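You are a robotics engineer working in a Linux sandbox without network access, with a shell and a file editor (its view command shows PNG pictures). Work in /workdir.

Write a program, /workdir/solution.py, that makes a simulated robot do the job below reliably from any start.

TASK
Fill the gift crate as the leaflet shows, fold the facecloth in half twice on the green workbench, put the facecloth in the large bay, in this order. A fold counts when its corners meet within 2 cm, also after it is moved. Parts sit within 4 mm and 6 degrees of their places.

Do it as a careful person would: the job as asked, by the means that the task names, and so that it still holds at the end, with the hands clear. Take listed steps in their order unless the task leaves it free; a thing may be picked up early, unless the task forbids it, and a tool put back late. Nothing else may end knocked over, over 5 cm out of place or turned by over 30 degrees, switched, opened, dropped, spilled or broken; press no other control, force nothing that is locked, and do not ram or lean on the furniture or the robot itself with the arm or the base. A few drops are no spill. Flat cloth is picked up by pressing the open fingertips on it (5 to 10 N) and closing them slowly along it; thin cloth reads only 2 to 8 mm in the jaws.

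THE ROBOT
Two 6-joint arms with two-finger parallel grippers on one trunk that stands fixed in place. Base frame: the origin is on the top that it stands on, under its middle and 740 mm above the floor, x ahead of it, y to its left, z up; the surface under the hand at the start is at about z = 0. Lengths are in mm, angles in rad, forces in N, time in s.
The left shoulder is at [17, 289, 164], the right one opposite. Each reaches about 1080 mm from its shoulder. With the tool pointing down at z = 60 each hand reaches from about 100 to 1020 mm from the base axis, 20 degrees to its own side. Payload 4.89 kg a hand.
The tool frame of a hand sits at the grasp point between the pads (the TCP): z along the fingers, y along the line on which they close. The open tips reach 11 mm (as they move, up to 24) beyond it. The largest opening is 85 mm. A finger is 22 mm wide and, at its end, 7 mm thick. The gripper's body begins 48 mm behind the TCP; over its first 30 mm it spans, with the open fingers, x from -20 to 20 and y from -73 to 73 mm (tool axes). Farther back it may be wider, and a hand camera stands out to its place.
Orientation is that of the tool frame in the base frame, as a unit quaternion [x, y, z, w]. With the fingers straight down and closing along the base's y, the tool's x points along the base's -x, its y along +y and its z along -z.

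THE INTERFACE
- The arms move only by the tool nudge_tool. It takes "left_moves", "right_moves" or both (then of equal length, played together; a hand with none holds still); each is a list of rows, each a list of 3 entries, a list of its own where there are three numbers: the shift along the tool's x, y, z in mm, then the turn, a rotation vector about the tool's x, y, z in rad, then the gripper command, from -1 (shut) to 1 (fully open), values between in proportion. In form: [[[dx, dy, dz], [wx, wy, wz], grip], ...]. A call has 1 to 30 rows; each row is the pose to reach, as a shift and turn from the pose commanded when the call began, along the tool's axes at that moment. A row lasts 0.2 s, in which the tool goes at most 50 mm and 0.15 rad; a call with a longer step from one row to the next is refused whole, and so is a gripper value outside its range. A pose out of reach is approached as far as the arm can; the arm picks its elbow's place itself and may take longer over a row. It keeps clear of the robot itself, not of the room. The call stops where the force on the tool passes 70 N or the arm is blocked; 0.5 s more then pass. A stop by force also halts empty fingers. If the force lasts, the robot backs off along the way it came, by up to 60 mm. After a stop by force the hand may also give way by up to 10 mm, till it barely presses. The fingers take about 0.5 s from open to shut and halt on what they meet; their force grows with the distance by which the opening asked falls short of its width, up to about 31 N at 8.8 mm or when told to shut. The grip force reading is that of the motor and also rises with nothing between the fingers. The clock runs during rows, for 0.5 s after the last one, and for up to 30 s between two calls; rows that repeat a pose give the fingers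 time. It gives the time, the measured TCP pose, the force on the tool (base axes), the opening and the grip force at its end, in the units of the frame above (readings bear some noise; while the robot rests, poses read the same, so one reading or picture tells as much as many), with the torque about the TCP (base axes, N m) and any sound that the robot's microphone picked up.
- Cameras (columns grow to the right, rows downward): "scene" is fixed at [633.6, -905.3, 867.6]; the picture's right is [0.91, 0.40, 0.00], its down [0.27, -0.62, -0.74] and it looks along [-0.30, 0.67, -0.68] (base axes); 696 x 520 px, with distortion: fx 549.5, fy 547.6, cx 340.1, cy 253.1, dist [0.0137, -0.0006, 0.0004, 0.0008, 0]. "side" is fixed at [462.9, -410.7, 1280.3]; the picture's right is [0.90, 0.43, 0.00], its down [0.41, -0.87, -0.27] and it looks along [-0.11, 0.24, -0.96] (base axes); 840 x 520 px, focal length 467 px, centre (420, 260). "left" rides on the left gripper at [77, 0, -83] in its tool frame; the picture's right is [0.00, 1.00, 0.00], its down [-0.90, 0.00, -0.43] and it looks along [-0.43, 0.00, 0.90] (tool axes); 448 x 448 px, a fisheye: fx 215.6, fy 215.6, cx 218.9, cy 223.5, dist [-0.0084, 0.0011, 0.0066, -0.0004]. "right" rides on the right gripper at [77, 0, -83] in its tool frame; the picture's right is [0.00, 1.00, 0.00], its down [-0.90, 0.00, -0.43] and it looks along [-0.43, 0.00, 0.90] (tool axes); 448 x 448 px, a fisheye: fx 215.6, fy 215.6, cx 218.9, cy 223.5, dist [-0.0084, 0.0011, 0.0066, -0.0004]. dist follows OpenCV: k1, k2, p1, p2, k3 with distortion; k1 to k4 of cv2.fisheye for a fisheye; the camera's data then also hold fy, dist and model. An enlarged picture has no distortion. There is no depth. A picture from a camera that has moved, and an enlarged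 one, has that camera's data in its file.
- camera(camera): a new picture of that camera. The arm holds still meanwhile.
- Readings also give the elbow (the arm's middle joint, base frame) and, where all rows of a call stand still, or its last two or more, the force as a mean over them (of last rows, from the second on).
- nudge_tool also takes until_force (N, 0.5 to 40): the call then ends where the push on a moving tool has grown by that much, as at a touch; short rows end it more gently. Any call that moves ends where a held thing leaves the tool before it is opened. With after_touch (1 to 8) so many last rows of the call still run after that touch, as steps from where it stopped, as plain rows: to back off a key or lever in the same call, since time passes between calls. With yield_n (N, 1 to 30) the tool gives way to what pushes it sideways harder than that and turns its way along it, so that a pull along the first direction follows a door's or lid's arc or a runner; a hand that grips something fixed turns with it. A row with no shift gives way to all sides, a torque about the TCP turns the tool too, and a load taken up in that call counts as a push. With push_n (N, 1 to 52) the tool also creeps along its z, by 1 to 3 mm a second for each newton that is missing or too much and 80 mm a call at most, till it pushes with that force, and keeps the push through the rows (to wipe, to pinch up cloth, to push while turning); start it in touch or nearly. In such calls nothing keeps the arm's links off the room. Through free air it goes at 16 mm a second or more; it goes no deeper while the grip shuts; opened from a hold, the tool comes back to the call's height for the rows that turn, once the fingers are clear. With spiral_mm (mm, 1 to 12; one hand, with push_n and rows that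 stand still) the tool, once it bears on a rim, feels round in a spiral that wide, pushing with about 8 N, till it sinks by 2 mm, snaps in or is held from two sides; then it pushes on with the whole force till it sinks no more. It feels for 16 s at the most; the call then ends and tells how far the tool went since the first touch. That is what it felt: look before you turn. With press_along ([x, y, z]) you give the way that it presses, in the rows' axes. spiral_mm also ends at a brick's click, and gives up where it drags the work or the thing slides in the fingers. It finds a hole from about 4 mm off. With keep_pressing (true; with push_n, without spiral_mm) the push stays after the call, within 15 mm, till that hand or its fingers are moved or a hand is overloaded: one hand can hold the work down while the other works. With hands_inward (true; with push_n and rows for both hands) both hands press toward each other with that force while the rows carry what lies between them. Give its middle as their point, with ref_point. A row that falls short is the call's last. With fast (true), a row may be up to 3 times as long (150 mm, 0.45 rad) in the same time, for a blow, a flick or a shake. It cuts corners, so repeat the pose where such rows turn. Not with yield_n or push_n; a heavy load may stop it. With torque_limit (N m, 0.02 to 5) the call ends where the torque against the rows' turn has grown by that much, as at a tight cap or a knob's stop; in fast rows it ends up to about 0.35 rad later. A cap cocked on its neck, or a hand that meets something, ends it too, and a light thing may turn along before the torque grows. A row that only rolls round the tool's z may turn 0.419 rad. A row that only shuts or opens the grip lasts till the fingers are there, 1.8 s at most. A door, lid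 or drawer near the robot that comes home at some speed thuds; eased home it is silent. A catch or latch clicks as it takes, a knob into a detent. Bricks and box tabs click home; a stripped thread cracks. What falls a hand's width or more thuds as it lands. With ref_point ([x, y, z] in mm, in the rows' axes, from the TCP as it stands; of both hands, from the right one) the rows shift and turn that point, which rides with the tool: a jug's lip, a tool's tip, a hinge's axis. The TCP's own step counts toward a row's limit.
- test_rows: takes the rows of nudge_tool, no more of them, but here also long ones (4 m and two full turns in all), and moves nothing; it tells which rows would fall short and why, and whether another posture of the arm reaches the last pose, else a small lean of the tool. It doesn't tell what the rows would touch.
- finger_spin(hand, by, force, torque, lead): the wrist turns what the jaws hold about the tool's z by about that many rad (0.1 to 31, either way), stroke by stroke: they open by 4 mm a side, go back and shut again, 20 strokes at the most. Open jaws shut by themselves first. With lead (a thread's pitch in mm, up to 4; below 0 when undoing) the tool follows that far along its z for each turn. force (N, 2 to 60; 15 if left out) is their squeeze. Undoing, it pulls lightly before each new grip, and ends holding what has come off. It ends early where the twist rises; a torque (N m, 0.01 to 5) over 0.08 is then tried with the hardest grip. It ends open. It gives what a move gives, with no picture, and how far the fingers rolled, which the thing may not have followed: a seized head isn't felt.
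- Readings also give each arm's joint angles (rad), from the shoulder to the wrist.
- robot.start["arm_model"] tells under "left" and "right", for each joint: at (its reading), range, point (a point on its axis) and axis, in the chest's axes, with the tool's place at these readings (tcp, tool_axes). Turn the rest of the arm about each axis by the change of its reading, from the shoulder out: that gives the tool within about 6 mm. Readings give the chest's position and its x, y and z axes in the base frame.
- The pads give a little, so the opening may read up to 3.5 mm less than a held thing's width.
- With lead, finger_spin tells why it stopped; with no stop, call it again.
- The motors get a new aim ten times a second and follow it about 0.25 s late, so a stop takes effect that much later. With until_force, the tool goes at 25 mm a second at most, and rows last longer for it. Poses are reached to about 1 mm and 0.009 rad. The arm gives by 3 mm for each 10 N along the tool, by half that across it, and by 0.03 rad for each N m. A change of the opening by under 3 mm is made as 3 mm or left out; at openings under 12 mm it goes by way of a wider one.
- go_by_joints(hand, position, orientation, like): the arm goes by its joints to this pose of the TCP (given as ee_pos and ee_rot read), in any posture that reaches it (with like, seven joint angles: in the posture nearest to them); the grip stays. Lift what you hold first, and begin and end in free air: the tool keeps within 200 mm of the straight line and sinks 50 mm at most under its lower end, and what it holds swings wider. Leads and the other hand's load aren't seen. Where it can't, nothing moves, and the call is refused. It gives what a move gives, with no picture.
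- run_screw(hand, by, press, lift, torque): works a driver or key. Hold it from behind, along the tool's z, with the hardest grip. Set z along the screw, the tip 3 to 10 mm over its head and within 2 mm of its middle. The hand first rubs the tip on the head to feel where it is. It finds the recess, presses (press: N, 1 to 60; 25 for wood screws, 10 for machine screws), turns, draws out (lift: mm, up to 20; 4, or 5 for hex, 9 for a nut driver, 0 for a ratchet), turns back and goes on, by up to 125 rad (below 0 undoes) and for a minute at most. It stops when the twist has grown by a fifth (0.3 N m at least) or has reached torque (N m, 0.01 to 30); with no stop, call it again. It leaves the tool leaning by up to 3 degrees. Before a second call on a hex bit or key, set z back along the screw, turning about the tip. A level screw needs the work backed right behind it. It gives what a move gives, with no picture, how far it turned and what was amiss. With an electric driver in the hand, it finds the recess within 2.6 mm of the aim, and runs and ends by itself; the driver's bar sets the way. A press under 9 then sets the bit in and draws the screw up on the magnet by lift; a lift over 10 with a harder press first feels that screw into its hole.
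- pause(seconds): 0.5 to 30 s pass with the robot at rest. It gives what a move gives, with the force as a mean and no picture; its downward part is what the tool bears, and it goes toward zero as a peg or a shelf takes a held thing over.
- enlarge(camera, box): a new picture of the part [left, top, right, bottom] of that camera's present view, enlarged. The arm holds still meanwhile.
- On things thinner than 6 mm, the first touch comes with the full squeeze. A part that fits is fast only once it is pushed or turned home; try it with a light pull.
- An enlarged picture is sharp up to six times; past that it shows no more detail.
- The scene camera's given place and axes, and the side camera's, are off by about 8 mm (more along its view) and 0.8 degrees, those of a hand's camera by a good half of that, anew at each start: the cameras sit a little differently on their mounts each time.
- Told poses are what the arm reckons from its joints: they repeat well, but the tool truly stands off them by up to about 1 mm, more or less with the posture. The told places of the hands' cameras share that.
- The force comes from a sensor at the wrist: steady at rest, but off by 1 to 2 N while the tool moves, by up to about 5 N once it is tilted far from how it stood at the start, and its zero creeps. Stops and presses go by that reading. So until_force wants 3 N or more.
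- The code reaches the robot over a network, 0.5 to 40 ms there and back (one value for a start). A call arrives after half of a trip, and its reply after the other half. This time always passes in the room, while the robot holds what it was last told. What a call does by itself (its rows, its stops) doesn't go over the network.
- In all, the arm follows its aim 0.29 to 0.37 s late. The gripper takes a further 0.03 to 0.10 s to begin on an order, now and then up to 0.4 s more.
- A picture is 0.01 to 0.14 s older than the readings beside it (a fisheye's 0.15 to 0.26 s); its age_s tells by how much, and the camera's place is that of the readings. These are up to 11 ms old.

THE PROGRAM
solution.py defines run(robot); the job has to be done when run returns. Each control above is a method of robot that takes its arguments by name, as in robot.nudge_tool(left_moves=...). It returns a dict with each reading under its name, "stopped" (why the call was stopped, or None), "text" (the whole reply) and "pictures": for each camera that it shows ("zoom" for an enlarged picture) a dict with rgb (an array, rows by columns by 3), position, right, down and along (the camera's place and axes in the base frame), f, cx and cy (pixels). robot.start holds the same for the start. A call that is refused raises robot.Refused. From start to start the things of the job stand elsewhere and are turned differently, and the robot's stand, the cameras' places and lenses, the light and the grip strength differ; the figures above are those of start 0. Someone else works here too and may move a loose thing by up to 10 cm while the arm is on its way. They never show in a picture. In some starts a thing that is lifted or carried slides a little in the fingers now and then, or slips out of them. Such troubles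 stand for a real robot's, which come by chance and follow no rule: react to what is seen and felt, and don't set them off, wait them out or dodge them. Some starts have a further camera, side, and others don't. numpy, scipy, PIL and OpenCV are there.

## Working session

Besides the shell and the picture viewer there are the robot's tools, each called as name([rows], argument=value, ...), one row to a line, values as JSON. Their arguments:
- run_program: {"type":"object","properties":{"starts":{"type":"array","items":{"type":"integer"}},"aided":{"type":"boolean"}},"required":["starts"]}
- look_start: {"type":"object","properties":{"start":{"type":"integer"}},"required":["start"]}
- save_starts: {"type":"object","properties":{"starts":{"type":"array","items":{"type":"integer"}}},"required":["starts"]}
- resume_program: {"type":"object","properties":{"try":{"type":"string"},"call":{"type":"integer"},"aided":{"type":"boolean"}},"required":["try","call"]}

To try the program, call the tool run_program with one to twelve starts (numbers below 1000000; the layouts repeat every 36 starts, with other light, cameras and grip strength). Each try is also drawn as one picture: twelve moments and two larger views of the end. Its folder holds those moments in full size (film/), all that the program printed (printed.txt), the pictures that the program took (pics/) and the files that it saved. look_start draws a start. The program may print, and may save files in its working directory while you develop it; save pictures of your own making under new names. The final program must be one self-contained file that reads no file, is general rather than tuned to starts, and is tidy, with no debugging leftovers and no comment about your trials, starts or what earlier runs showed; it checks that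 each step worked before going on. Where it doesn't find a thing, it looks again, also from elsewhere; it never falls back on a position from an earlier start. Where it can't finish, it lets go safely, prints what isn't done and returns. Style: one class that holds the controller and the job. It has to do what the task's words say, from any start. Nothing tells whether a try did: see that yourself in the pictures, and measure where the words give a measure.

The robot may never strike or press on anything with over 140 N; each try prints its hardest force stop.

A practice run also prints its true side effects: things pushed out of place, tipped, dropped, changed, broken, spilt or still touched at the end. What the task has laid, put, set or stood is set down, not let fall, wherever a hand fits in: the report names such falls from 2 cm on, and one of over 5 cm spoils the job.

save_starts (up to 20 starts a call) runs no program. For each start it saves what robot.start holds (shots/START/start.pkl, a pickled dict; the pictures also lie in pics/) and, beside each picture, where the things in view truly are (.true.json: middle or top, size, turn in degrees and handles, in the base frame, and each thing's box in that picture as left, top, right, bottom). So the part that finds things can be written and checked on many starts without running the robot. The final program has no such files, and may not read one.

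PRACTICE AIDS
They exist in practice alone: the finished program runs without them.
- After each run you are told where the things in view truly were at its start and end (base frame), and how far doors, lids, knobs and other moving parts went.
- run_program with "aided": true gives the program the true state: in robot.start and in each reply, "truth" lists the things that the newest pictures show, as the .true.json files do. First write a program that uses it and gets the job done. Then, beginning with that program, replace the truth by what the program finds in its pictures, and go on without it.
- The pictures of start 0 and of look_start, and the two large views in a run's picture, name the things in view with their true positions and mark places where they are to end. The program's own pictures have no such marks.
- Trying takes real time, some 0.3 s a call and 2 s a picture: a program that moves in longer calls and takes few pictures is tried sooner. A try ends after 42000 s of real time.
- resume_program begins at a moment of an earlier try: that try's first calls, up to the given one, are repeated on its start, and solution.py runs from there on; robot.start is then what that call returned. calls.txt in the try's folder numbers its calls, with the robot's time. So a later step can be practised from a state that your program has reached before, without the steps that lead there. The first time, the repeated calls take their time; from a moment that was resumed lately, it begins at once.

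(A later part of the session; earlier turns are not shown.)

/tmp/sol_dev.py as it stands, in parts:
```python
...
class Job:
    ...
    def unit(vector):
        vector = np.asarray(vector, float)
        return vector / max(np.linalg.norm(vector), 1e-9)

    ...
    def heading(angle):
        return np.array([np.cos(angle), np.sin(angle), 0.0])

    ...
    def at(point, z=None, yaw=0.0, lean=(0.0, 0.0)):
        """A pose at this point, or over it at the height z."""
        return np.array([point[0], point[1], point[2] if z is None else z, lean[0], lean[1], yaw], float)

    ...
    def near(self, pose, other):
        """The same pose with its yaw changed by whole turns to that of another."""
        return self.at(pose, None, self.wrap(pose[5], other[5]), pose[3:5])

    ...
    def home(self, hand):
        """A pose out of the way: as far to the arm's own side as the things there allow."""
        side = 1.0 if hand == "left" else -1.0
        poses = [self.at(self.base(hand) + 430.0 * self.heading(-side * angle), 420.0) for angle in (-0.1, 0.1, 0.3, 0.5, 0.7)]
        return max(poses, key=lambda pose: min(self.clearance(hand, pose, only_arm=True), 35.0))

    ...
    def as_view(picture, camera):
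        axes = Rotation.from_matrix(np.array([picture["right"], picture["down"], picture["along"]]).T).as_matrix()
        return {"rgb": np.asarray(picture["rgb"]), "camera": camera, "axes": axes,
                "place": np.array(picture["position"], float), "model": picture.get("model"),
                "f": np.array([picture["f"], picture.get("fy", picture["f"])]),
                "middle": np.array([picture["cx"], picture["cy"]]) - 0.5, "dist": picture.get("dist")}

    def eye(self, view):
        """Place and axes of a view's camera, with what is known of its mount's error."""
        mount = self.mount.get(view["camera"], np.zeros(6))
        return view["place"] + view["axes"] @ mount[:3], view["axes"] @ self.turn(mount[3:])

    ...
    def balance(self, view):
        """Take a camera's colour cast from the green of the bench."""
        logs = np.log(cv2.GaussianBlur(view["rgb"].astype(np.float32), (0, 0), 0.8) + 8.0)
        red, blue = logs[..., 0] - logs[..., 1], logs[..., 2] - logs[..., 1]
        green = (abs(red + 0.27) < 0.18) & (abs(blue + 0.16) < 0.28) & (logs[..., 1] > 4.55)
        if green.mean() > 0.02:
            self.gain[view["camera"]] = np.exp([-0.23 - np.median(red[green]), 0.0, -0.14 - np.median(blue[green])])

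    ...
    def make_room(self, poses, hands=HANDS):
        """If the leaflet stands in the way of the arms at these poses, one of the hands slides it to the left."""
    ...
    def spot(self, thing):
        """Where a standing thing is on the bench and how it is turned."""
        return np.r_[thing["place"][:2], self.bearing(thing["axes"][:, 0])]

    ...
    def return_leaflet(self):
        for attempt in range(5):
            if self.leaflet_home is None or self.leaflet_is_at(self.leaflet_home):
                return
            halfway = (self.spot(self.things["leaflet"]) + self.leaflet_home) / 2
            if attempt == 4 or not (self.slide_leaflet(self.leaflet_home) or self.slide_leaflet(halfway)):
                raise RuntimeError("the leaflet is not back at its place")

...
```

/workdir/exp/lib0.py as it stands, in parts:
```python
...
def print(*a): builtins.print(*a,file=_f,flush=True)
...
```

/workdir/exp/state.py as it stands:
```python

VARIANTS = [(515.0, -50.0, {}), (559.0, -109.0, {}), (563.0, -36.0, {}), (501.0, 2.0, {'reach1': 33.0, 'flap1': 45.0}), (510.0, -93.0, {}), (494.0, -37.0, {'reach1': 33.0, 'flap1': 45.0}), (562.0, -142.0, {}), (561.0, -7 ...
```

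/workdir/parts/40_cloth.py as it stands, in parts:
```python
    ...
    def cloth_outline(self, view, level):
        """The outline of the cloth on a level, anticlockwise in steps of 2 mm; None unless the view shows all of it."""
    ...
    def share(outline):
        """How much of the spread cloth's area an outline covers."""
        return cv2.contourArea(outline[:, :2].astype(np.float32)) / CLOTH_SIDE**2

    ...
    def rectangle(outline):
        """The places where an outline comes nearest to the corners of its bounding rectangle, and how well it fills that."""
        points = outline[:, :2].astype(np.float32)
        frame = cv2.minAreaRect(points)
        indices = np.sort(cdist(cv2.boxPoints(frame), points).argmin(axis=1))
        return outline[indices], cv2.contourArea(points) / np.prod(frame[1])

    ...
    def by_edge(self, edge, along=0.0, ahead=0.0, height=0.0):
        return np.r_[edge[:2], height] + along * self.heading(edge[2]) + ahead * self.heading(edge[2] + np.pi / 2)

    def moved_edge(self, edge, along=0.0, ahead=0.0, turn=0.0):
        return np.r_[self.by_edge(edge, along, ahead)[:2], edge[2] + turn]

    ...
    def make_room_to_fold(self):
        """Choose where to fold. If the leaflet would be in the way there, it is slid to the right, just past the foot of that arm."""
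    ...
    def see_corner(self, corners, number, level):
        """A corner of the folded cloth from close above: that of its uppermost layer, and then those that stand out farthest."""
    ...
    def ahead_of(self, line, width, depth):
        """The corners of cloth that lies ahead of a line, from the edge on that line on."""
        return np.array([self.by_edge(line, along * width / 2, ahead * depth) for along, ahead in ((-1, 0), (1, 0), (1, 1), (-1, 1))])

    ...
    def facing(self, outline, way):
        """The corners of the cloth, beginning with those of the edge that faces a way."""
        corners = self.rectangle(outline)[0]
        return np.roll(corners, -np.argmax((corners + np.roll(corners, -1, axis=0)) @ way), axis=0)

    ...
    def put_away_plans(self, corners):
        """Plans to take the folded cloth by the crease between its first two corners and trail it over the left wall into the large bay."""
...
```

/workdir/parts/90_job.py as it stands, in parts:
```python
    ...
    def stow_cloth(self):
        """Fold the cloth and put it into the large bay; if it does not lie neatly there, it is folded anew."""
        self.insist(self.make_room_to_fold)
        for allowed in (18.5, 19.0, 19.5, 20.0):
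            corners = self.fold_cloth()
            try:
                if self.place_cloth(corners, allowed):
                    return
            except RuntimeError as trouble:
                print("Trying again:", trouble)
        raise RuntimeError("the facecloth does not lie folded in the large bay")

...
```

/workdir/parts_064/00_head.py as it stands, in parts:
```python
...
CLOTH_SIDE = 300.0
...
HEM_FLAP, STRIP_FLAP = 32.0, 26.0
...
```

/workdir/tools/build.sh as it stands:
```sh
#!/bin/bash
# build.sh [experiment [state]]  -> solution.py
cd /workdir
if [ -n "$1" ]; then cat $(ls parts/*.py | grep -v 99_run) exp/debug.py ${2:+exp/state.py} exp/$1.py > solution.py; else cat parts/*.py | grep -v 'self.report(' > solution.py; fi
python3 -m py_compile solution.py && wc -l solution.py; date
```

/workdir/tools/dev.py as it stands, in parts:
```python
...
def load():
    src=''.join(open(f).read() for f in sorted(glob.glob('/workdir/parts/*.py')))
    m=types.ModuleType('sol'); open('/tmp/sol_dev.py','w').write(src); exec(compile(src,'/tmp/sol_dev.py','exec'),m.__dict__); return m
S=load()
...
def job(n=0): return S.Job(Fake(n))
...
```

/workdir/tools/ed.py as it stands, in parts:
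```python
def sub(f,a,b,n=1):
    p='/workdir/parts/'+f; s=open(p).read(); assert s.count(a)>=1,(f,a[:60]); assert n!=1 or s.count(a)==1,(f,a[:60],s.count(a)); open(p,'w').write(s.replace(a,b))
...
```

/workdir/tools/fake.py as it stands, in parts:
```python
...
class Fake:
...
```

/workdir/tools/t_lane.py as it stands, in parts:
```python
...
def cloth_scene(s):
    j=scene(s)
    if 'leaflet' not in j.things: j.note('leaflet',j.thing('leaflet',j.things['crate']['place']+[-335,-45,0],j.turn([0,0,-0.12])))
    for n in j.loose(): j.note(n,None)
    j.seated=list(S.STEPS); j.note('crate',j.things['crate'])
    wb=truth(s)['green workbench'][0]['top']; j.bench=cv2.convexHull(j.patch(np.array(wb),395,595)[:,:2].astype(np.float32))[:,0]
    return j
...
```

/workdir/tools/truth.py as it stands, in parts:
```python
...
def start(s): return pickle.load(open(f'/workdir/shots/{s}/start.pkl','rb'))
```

View /workdir/view/a.png

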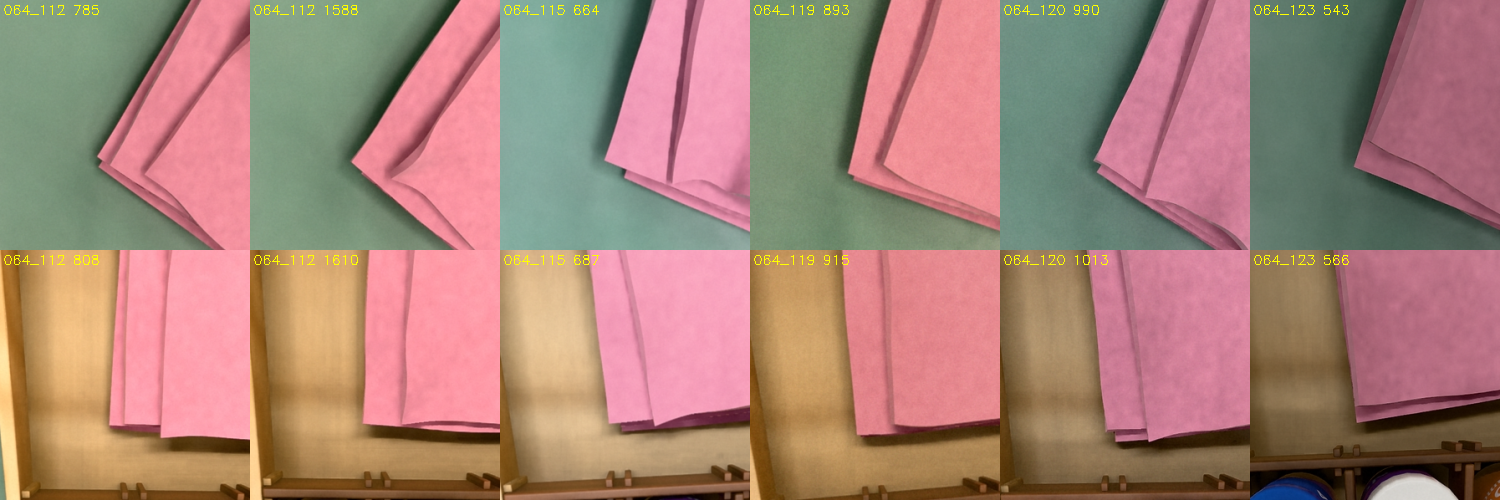

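```bash
cd /workdir/tools && grep -n "HEM_\|STRIP_\|TWO_LAYERS\|LAYERS_TILT\|PINCH_\|PACKET_" ../parts/00_head.py; sed -n '/def hem_stations/,/def landing_path/p' ../parts/40_cloth.py; sed -n '/def touch/,/def spread_path/p' ../parts/40_cloth.py; cat > cl_seq.py <<'E'
from dev import *
import json, re
from scipy.spatial.distance import cdist
for d in sorted(sum([glob.glob('/workdir/runs/%s_start*' % r) for r in sys.argv[1:]], [])):
    s = int(d.split('start')[1]); j = job(s % 36); o = []; Q = None; k = 0
    for f in sorted(glob.glob(d + '/pics/*.png'), key=lambda f: int(re.findall(r'/(\d+)_', f)[-1])):
        p = json.load(open(f[:-3] + 'json')); n = int(re.findall(r'/(\d+)_', f)[-1]); z = p['position'][2]
        wide = min(abs(z - 500), abs(z - 440)) < 2; near = min(abs(z - 225), abs(z - 275)) < 2
        if n != 4 and (n < 350 or 'zoom' not in f or not (wide or near)): continue
        p['rgb'] = cv2.imread(f)[:, :, ::-1].copy(); v = dict(j.as_view(p, 'left'), tool=(np.array([0, 0, 5000.]), np.eye(3)), gap=0)
        if n == 4: j.balance(v); continue
        if wide: out = j.cloth_outline(v, 8.0); k = 0; Q = out
        elif Q is not None:
            j.look_from = lambda *a, **kw: [v]
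            try:
                if j.share(Q) > 0.4:
                    C = j.facing(Q, -j.heading(1.2)); seen = j.see_corner(C, k, 8.0); al = j.unit(C[1] - C[0]); ah = np.cross(S.UP, al); e = seen[0] - seen[1:]
                    m = (e @ al)[np.abs(e @ al).argmax()], (e @ ah)[np.abs(e @ ah).argmax()]
                    o.append(('| S ' if k == 0 else '') + '%.0f,%.0f' % m); k += 1
                else:
                    C = j.rectangle(Q)[0]; i = np.linalg.norm(C[:, :2] - v['place'][:2], axis=1).argmin(); seen = j.see_corner(C, i, 17.0); o.append('P%.0f' % cdist(seen, seen).max())
            except RuntimeError: o.append('?')
    print(s, *o[-34:])
E
(python3 cl_seq.py 060 > /tmp/a.txt 2>&1 & python3 cl_seq.py 064 > /tmp/b.txt 2>&1; wait); cut -c1-230 /tmp/a.txt /tmp/b.txt
```

```text
61:PINCH_GAP, PINCH_ASIDE, PINCH_INSET = 50.0, 24.0, 46.0
62:PINCH_FORCE = 7.0
63:PACKET_GAP, RELEASE_GAP = 78.0, 34.0
65:HEM_REACH, STRIP_REACH, PACKET_REACH = 33.0, 36.0, 62.0
67:LAYERS_TILT = 0.25
69:HEM_FLAP, STRIP_FLAP = 32.0, 26.0
71:HEM_SLACK, HEM_SHIFT = 12.0, 10.0
73:TWO_LAYERS = 5.6
    def hem_stations(self, stops, slack=0.0):
        half = (CLOTH_SIDE - slack) / 2 - PINCH_ASIDE - 1.0
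        return [self.station({"left": -half, "right": half}, *stop) for stop in stops]

    def return_path(self, hem):
        """Stations that bring the held hem back onto the lower one."""
        line = self.moved_edge(hem, -HEM_SHIFT)
        return self.hem_stations([(line, 115.0, 88.0), (line, HEM_FLAP + 20.0, 50.0), *self.release_path(line, HEM_FLAP, 14.5, -1.0)], HEM_SLACK)

    def return_stances(self, ends):
        stances = self.plan_lead(self.return_path(self.edge(ends)), holding=True)
        if stances is None:
            raise RuntimeError("the hands cannot lay the hem down")
        return stances

    def landing_path(self, line):
    def touch(self, low):
        """Bring the open fingertips down on the cloth."""
        self.lead([self.moved(low, UP * 30.0)], 30.0)
        for hand, pose in low.items():
            self.move(hand, self.near(self.shifted(pose, -UP * 12.0), self.pose(hand)), step=4.0, until_force=4.0)

    def work_jaws(self, hands, gap, still, **options):
        """Open or shut the fingers slowly; the finger on one side stays where it is."""
        moves, first = {hand + "_moves": [] for hand in hands}, dict(self.gap)
        for share, hand in itertools.product(np.arange(-3, 13) / 8, hands):
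            self.gap[hand] = first[hand] + (gap - first[hand]) * float(np.clip(share - 0.125, 0.0, 1.0))
            shift = np.sign(self.tool(hand)[1][:, 1] @ still) * (first[hand] - gap) / 2
            moves[hand + "_moves"].append(self.row(hand, (0.0, np.clip(share, 0.0, 1.0) * shift, 0.0)))
        if self.call("nudge_tool", **moves, **options)["stopped"]:
            self.set_gap(hands, gap, rows=2)

    def release_path(self, line, ahead, height, way=1.0):
        """Stops that set a held edge down at a place before a line, and then sweep the flap that was in the fingers onward."""
        return [(line, ahead + way * onward, height + rise) for onward, rise in ((0.0, 0.0), (14.0, 1.0), (26.0, 14.0), (28.0, 85.0))]

    def lay_down(self, stances):
        """Go through stances that end with those of a release path, and let the cloth go on the way."""
        self.lead(stances[:-3], 12.0)
        self.set_gap(list(stances[0]), RELEASE_GAP, rows=3)
        self.lead(stances[-3:], 12.0)

    def spread_path(self, width, shorter=0.0):
100 ? | S -7,5 -12,-10 P10 P10
101 ? ? | S -3,3 -15,-2 | S -3,6 -8,-5 P18 P7
102 ? ? | S -5,3 -13,-11 P12 ? ? | S -2,-2 -12,1 P13 ? ? | S -7,5 -18,-18 ? ? | S -8,-7 -15,-5 | S -9,-7 -7,-11 P3 ? ? | S -6,-8 -15,-1 P30
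103 ? | S -6,5 -15,-11 P9 P8
104 ? | S -9,6 -23,-10 P14 P12
105 | S -4,3 ? | S -6,4 -17,-7 P8 P10
106 ? | S -4,7 -8,11 P29 ? | S -7,-6 -15,-5 P18 P16
107 ? | S -6,2 -16,-11 P10 P5
108 ? ? | S -5,2 -18,-10 P8 P6
109 ? | S -7,21 -17,-4 ? | S -3,5 -14,2 P18 P11
110 ? ? | S -5,-5 -9,-5 P14 P21
111 ? ? | S -5,3 -17,-14 | S -6,3 2,-2 | S -6,3 -8,-15 ? ? | S -4,-5 -15,-11 P17 P15
112 ? | S -4,5 -9,9 ? | S -5,5 -17,2 P20 P20 ? | S -4,-4 -17,1 | S -4,2 -4,-3 | S -4,3 -11,-6 | S -4,2 -8,-3 ? | S -2,4 -13,8 ? | S -2,-2 -18,-21 ? | S -4,-4 -11,4 | S -3,-4 -9,-6 P17 P17
113 ? | S -6,-4 -14,-10 | S -5,2 ? | S 4,7 -20,-3 P16 P38 ? | S -7,5 -21,-8 P8 P4
114 ? ? | S -14,21 -20,-9 ? ? | S -5,-3 -10,-2 P9 P13
115 ? | S -6,7 -15,-5 P29 P18
116
117 ? | S -6,-5 -19,-7 P6
118 ? | S -4,-5 -14,-7 P7 P12
119 ? ? | S -5,5 -14,-9 | S -7,5 -9,-7 | S -6,5 3,-4 | S -6,5 3,-3 ? ? | S -3,3 -18,-4 P12 ? ? | S -6,-3 -17,-11 | S -4,5 7,-9 P13 P15
120 ? | S -8,6 -14,-12 P12 P21 ? | S -5,-5 -15,-2 P25 P18
121 ? | S -4,1 -15,-14 P12 P12
122 ? ? ? | S -12,21 -22,-6 ? ? | S -4,-3 -14,-7 P14 P11
123 ? | S -4,-5 -15,-11 P10 P5
```

```bash
cd /workdir/tools && cat > st5.py <<'E'
import glob,json,sys,re,numpy as np
np.set_printoptions(precision=0,suppress=True,linewidth=200)
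for f in sorted(glob.glob('/workdir/runs/*/log.txt')):
    if int(f.split('/')[-2][:3])<int(sys.argv[1]): continue
    last=None; gaps=[]
    for l in open(f):
        if l.strip().startswith(('lead','jaws')) and l.count('[')==4:
            m=re.findall(r'\[([^\]]*)\] \[[^\]]*\] ([\d.]+)',l); gaps.append((float(m[0][1]),float(m[1][1]))); 
            if 'jaws' in l: lean=np.linalg.norm(np.array(m[1][0].split(','),float)[3:5])
        if not l.startswith('REPORT {'): continue
        r=json.loads(l[7:])
        if not r['own']: continue
        O=np.array(r['own'])
        if r['kind']=='strip':
            lo=np.array(r['data'][0]); al=(lo[1]-lo[0])/np.linalg.norm(lo[1]-lo[0]); A=np.array([al,np.cross([0,0,1],al)]); i=np.argsort(O@al); near=i[:2][np.argsort(O[i[:2],2])]; far=i[2:][np.argsort(O[i[2:],2])]
            last=(A@(O[near[1]]-O[near[0]]),A@(O[far[1]]-O[far[0]]),O[far[1],2]); gaps=[]
        if r['kind']=='packet' and last:
            print(f.split('/')[-2].replace('_start',':'),'near',last[0],'far',last[1],'z',last[2],'lean %.2f'%lean,'gapsR',[g[1] for g in gaps if g[1]<20],'-> L2,L3,top',*[A@(O[k]-O[near[0]]) for k in (near[1],far[1],far[0])])
E
python3 st5.py 54
```

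```text
054:10 near [-4.  4.] far [-20.  -2.] z 15.0 lean 0.28 gapsR [8.7, 8.1, 8.1, 8.1] -> L2,L3,top [-4.  2.] [-12.   1.] [-9.  7.]
054:13 near [1. 1.] far [-14.   4.] z 15.0 lean 0.29 gapsR [7.2, 6.8, 6.8, 6.8] -> L2,L3,top [0. 0.] [-15.   8.] [2. 5.]
054:14 near [-6.  8.] far [-16.   0.] z 16.0 lean 0.39 gapsR [8.8, 8.1, 8.1, 8.1] -> L2,L3,top [-6.  5.] [-17.   7.] [-12.   7.]
054:17 near [-3.  3.] far [-21.   4.] z 10.0 lean 0.29 gapsR [7.4, 7.0, 7.0, 7.0] -> L2,L3,top [-2.  2.] [-15.   6.] [-12.   3.]
054:2 near [-1.  4.] far [-22.  -2.] z 17.0 lean 0.29 gapsR [8.0, 7.6, 7.6, 7.6] -> L2,L3,top [-2.  3.] [-8. -1.] [-9.  5.]
054:20 near [ 4. 20.] far [-26.   2.] z 20.0 lean 0.40 gapsR [7.3, 6.8, 6.8, 6.8] -> L2,L3,top [ 4. 20.] [-7. -0.] [-13.  -1.]
054:20 near [-4.  8.] far [-18.  11.] z 20.0 lean 0.39 gapsR [6.8, 6.5, 6.5, 6.5] -> L2,L3,top [-4.  8.] [-6. -4.] [ 9. -8.]
054:20 near [-7.  9.] far [-16.   0.] z 9.0 lean 0.39 gapsR [8.1, 7.3, 7.3, 7.3] -> L2,L3,top [-7.  6.] [-18.  10.] [-11.   8.]
054:21 near [ 4. 11.] far [-18.   0.] z 16.0 lean 0.29 gapsR [8.4, 7.9, 7.9, 7.9] -> L2,L3,top [ 3. 10.] [-13.   4.] [-13.   8.]
054:21 near [-5.  7.] far [-17.   4.] z 17.0 lean 0.29 gapsR [6.0, 4.8, 4.8, 4.3] -> L2,L3,top [-6.  7.] [-16.   8.] [10.  7.]
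054:24 near [-13.   6.] far [-18.  -6.] z 10.0 lean 0.30 gapsR [7.2, 3.6, 3.6, 3.6] -> L2,L3,top [-12.   5.] [-20.   1.] [-0.  6.]
054:24 near [-10.   8.] far [-20.   1.] z 20.0 lean 0.29 gapsR [8.4, 8.0, 8.0, 8.0] -> L2,L3,top [-9.  6.] [-16.   3.] [-12.   5.]
054:27 near [-7.  5.] far [-19.  -1.] z 18.0 lean 0.29 gapsR [8.0, 7.2, 7.2, 7.2] -> L2,L3,top [-8.  4.] [-19.   3.] [-17.   6.]
054:30 near [-3.  2.] far [-14.  -2.] z 17.0 lean 0.30 gapsR [6.8, 6.5, 6.5, 6.5] -> L2,L3,top [-3.  1.] [-16.   2.] [-9.  8.]
054:37 near [-9.  3.] far [-18.  -3.] z 13.0 lean 0.26 gapsR [7.3, 6.6, 6.6, 6.6] -> L2,L3,top [-9.  3.] [-15.  -3.] [-14.   5.]
055:1 near [-3.  3.] far [-6. -2.] z 13.0 lean 0.29 gapsR [6.7, 6.5, 6.5, 6.5] -> L2,L3,top [-4.  2.] [-6.  4.] [8. 9.]
055:10 near [-6.  6.] far [-19.  -3.] z 16.0 lean 0.29 gapsR [8.7, 7.5, 7.5, 7.5] -> L2,L3,top [-6.  3.] [-9.  3.] [-6.  7.]
055:16 near [-7.  6.] far [-14. -11.] z 9.0 lean 0.29 gapsR [7.6, 7.2, 7.2, 7.2] -> L2,L3,top [-9.  3.] [-13.   4.] [-4.  9.]
055:18 near [-3. 15.] far [-17.   1.] z 17.0 lean 0.29 gapsR [7.2, 6.8, 6.8, 6.0] -> L2,L3,top [-3. 16.] [-1.  9.] [11. 14.]
055:21 near [-4.  4.] far [-18. -10.] z 19.0 lean 0.29 gapsR [8.4, 7.9, 7.9, 7.9] -> L2,L3,top [-4.  3.] [-10.   1.] [-7. 11.]
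055:27 near [-0. -7.] far [-2. -3.] z 22.0 lean 0.29 gapsR [7.2, 6.0, 4.8, 4.8] -> L2,L3,top [-3. -7.] [-9. -1.] [13. -3.]
055:28 near [-6.  3.] far [-16.  -8.] z 15.0 lean 0.30 gapsR [8.1, 7.2, 7.2, 7.2] -> L2,L3,top [-7.  3.] [-5.  3.] [-2.  8.]
055:31 near [-5.  3.] far [-8. -5.] z 17.0 lean 0.29 gapsR [7.6, 7.2, 7.2, 7.2] -> L2,L3,top [-5.  1.] [-9.  2.] [-1.  6.]
055:61 near [-5.  2.] far [-21.  11.] z 22.0 lean 0.30 gapsR [6.1, 6.1, 6.1, 6.1] -> L2,L3,top [-6.  2.] [-12.   0.] [-1.  1.]
063:102 near [-3.  4.] far [-17.  -3.] z 15.0 lean 0.29 gapsR [6.8, 6.4, 6.4, 6.4] -> L2,L3,top [-4.  4.] [-9.  2.] [-3.  5.]
```

```bash
cd /workdir; sed -n '/def spread_path/,/def corner_near/p' parts/40_cloth.py
```

```text
    def spread_path(self, width, shorter=0.0):
        """Stations that hang the cloth over the far end of the lane and draw it down along that."""
        length = CLOTH_SIDE - PINCH_INSET - PINCH_GAP / 2
        path = ((shorter - 25.0, length + 50.0), (shorter - 20.0, length + 8.0), (0.42 * length + shorter / 2, 0.8 * length), (0.75 * length, 0.52 * length),
                (length - 12.0, 55.0), (length + 10.0, 25.0), (length + 30.0, 50.0), (length + 30.0, 110.0))
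        return [self.lane_station(self.lane, width, CLOTH_SIDE / 2 + 6.0 - along, height) for along, height in path]

    def spread_plans(self, pairs, peel):
        """Plans to lift the cloth by the edge between a pair of tips and to hang it over the lane, from where it can be drawn down."""
        wide = CLOTH_SIDE - 2 * PINCH_ASIDE
        inset, creep, tilt = (HEM_REACH - PINCH_GAP / 2, PINCH_GAP / 2, -0.08) if peel else (PINCH_INSET, 0.0, 0.0)
        for (first, second), crossed in itertools.product(pairs, (1, -1)):
            places = (self.pinch_place(first, 1, inset), self.pinch_place(second, -1, inset))
            width = np.linalg.norm(places[0][0] - places[1][0])
            across = crossed * (places[1][0] - places[0][0]) @ self.heading(self.lane[2] + np.pi / 2) / width
            grips = dict(zip(HANDS[::-crossed], places))
            inward = np.cross(UP, places[1][0] - places[0][0])
            start = [{hand: (grips[hand][0] + UP * height, grips[hand][1], self.lean_to(inward, tilt)) for hand in HANDS} for height in (0.0, 90.0)]
            for along, shorter in ((0.0, 0.0), (70.0, 50.0)) if across > -0.5 and self.plan_lead(start) else ():
                hanging = [self.lane_station(self.lane, apart, along, wide + 30.0) for apart in (width, wide)]
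                stances = self.plan_lead(start + hanging + self.spread_path(wide, shorter))
                if stances and all(self.cloth_room(hand, pose) > 2.0 for hand, pose in self.moved(stances[0], creep * self.unit(inward)).items()):
                    yield {"stances": stances, "along": along, "width": width, "inward": inward}
                    break

    def spread(self, pairs, peel):
        """Lift the cloth by an edge, pull that straight and draw the cloth down in the lane.

        A pinch takes all layers. To peel, one fingertip rests on the uppermost layer while the other pushes its edge up against it.
        """
        plan = self.begin_lead(self.spread_plans(pairs, peel), PINCH_GAP)
        self.touch(plan["stances"][0])
        if peel:
            self.work_jaws(HANDS, 0.0, plan["inward"], push_n=PINCH_FORCE)
        else:
            self.set_gap(HANDS, 0.0, rows=5, push_n=PINCH_FORCE)
        self.carry(plan["stances"][1:2])
        self.carry(plan["stances"][2:3])
        across, pose, wide = self.heading(self.lane[2] + np.pi / 2), self.pose("left"), CLOTH_SIDE - 2 * PINCH_ASIDE
        self.move("left", self.shifted(pose, (wide + 45.0 - plan["width"]) * across), step=5.0, until_force=4.0)
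        width = plan["width"] + (self.pose("left") - pose)[:3] @ across - 6.0
        hanging = [self.lane_station(self.lane, width, plan["along"], wide + 30.0)]
        plans = (self.plan_lead(hanging + self.spread_path(width, shorter), holding=True) for shorter in (0.0, 30.0, 60.0, 100.0))
        stances = next((stances for stances in plans if stances and self.in_reach(stances)), None)
        if stances is None:
            raise RuntimeError("the hands cannot draw the facecloth down")
        self.lead(stances[:-2])
        self.set_gap(HANDS, PINCH_GAP, rows=2)
        self.lead(stances[-2:])
        self.cloth, self.peeled = self.by_edge(self.lane, 0.0, CLOTH_SIDE / 2), peel

    def into_lane(self, outline, outward):
        """Ways that draw a tip of the cloth across the lane, for the tip that is farthest out in a direction first; the last takes an edge."""
        middle = self.by_edge(self.lane, 0.0, CLOTH_SIDE / 2)
        starts = [np.r_[tip["point"][:2], self.bearing(tip["sides"][1] + tip["sides"][-1]) - np.pi / 2]
                  for tip in sorted(self.cloth_tips(outline), key=lambda tip: -tip["point"] @ outward)]
        for start, beyond in itertools.product(starts + [self.edge(self.facing(outline, outline.mean(axis=0) - middle))], (140.0, 70.0, 0.0)):
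            yield start, self.moved_edge(np.r_[middle[:2], start[2]], 0.0, beyond)

    def tug_plans(self, ways):
        for start, end in ways:
            rise = 1.0 if self.crate_depth(self.by_edge(start)[None], CRATE_HALF[:2]) > 0.0 else 0.0
            path = [(start, 12.0, 13.0 * rise), (start, 12.0, 90.0 + 30.0 * rise), (start, 60.0, 85.0 + 60.0 * rise),
                    (self.blend(start, end, 0.6), 0.0, 120.0 + 60.0 * rise), *self.release_path(end, 0.0, 25.0)]
            for stances in itertools.islice(self.steady_leads([self.station({"left": 0.0}, *stop) for stop in path]), 1):
                yield {"stances": stances, "inward": self.heading(start[2] + np.pi / 2)}

    def tug(self, ways):
        """The left hand peels the cloth up at an edge and draws that over the rest to another line."""
        plan = self.begin_lead(self.tug_plans(ways), PINCH_GAP)
        self.touch(plan["stances"][0])
        self.work_jaws(["left"], 0.0, plan["inward"], push_n=6.0)
        self.carry(plan["stances"][2:4], 18.0)
        self.lay_down(plan["stances"][4:])
        self.cloth = self.by_edge(self.lane, 0.0, CLOTH_SIDE / 2)

    def let_cloth_go(self):
        """Set the cloth down on the bare bench, wherever the hands have got to with it, and take them off it."""
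        poses = {hand: self.pose(hand) for hand in HANDS if self.gap[hand] == 0.0}
        if poses:
            way = self.by_edge(self.lane, 0.0, CLOTH_SIDE / 2) - np.mean(list(poses.values()), axis=0)[:3]
            for share in (0.0, 0.3, 0.6, 1.0):
                low = {hand: self.at(pose[:3] + share * way, 55.0, pose[5]) for hand, pose in poses.items()}
                if all(self.clearance(hand, pose) > 10.0 for hand, pose in low.items()):
                    break
            self.drive({hand: [self.at(low[hand], max(pose[2], 120.0), pose[5], pose[3:5]), low[hand]] for hand, pose in poses.items()}, step=22.0)
            self.set_gap(list(poses), PINCH_GAP, rows=2)
        for hand in HANDS:
            if self.pose(hand)[2] < 130.0:
                self.move(hand, self.at(self.pose(hand), 150.0, self.pose(hand)[5]), step=25.0)

    def corner_near(self, view, guess, outward, level=4.0):
```

```bash
cd /workdir/tools && python3 - <<'E'
from ed import *
sub('40_cloth.py','''            yield start, self.moved_edge(np.r_[middle[:2], start[2]], 0.0, beyond)
''','''            # Far on the left the cloth would be out of the right hand's reach.
            back = max(beyond * np.cos(start[2] - self.lane[2]) - 80.0, 0.0)
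            yield start, self.moved_edge(np.r_[self.by_edge(self.lane, 0.0, CLOTH_SIDE / 2 - back)[:2], start[2]], 0.0, beyond)
''')
sub('00_head.py','HEM_FLAP, STRIP_FLAP = 32.0, 26.0','HEM_FLAP, STRIP_FLAP = 29.5, 26.0')
sub('90_job.py','(18.5, 19.0, 19.5, 20.0)','(17.0, 17.5, 18.5, 20.0)')
E
cat > t_all.py <<'E'
# the leaflet's way as in the whole job: slid left for the crate, then room to fold, put away, back
from fake import *
import itertools
for s in map(int, sys.argv[1:]):
    j = cloth_scene(s); j.robot = Fake(j); L = j.things['leaflet']; o = ['%2d' % s]; t0 = time.time(); j.report = lambda *a: None
    j.measure_leaflet = lambda h: o.append('%s%s' % (h[0], (j.things['leaflet']['place'] - L['place'])[:2].round().astype(int).tolist()))
    try:
        for h in S.HANDS: p = j.home(h); j.robot.st[h + '_ee_pos'] = list(p[:3]); j.robot.st[h + '_ee_rot'] = [0, 1, 0, 0]
        j.now = dict(j.robot.st); j.leaflet_home = j.spot(L)
        reaches = ([-97.0, 100.0, 60.0], [20.0, 0.0, 190.0], [100.0, -250.0, 30.0], [60.0, -400.0, 30.0])
        j.make_room([("right", j.at(j.things["crate"]["place"] + reach)) for reach in reaches], ["left"])
        j.make_room_to_fold(); o += ['strips', len(j.strips), 'away']
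        for e in j.strips[:2]:
            o.append(''.join(str(int(any(j.put_away_plans(np.roll(j.ahead_of(j.moved_edge(e, -77 + a, b), 146, 143), -1, 0))))) for a, b in ((0, 0), (-10, -10), (-10, 10), (10, -10))))
        j.return_leaflet(); o.append('back')
    except RuntimeError as e: o.append('FAIL %s' % e)
    print(*o, '%.0fs' % (time.time() - t0), flush=True)
E
(python3 t_all.py 8 30 $(seq 0 2 6) $(seq 10 2 28) 32 34 > /tmp/a.txt 2>&1 & python3 t_all.py $(seq 1 2 35) > /tmp/b.txt 2>&1; wait); cat /tmp/a.txt /tmp/b.txt
```

```text
Still running in the background as job /tmp/bash_jobs.1000/079253c36c77 (pid 10745).
```

```bash
sleep 420; cat /tmp/a.txt /tmp/b.txt
```

```text
 8 l[0, 140] l[0, 0] r[26, -110] strips 4 away 1111 1111 r[0, 0] back 163s
30 l[25, 140] r[0, 0] strips 4 away 1111 1111 back 56s
 0 l[0, 120] r[0, 0] strips 4 away 1111 1111 back 58s
 2 l[0, 100] r[0, 0] l[49, -110] strips 4 away 1111 1111 l[0, 0] back 86s
 4 r[3, -110] strips 4 away 1111 1111 r[0, 0] back 91s
 6 l[0, 120] r[0, 0] strips 4 away 1111 1111 back 62s
10 l[11, -110] strips 4 away 1111 1111 l[0, 0] back 85s
12 l[0, 80] r[0, 0] strips 4 away 1111 1111 back 57s
14 l[0, 80] r[0, 0] strips 4 away 1111 1111 back 54s
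16 l[0, 80] r[0, 0] strips 4 away 1111 1111 back 56s
18 strips 4 away 1111 1111 back 58s
20 l[0, 80] r[0, 0] strips 4 away 1111 1111 back 55s
22 l[0, 120] r[0, 0] strips 4 away 1111 1111 back 57s
24 strips 4 away 1111 1111 back 63s
26 l[0, 120] r[0, 0] strips 4 away 1111 1111 back 57s
28 l[0, 60] l[0, 0] strips 4 away 1111 1111 back 57s
32 l[0, 80] l[0, 0] strips 4 away 1111 1111 back 55s
34 strips 4 away 1111 1111 back 57s
 1 l[0, 60] l[0, 0] l[2, -110] strips 4 away 1111 1111 l[0, 0] back 87s
 3 l[0, 120] r[0, 0] strips 4 away 1111 1111 back 55s
 5 l[0, 40] l[0, 0] r[14, -110] strips 4 away 1111 1111 r[0, 0] back 91s
 7 l[0, 40] l[0, 0] r[17, -110] strips 4 away 1111 1111 r[0, 0] back 86s
 9 l[0, 60] r[0, 0] strips 4 away 1111 1111 back 66s
11 l[0, 120] r[0, 0] strips 4 away 1111 1111 back 59s
13 strips 4 away 1111 1111 back 54s
15 strips 4 away 1111 1111 back 60s
17 l[25, 80] r[0, 0] strips 4 away 1111 1111 back 64s
19 strips 4 away 1111 1111 back 54s
21 l[0, 100] r[0, 0] strips 4 away 1111 1111 back 57s
23 r[53, -110] strips 4 away 1111 1111 r[0, 0] back 100s
25 l[0, 120] r[0, 0] strips 4 away 1111 1111 back 64s
27 l[0, 40] r[0, 0] strips 4 away 1111 1111 back 58s
29 l[0, 120] r[0, 0] strips 4 away 1111 1111 back 63s
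31 l[0, 20] l[21, -110] strips 4 away 1111 1111 r[0, 0] back 93s
33 l[25, 0] r[0, 0] strips 4 away 1111 1111 back 64s
35 l[0, 60] r[0, 0] strips 4 away 1111 1111 back 62s
```

```bash
cd /workdir && tools/build.sh && cp -r parts parts_065 && cd tools && timeout 300 python3 t_s.py 4 | cut -c1-250
```

```text
2711 solution.py
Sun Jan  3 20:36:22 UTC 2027
 4 slid by right [   3. -110.] lane [440. 238.   0.] 49 [53, 49, 38, 51] sp [1, 1] f1 unfold 0 False True reopen True out of bay True away slid by right back 95s
```

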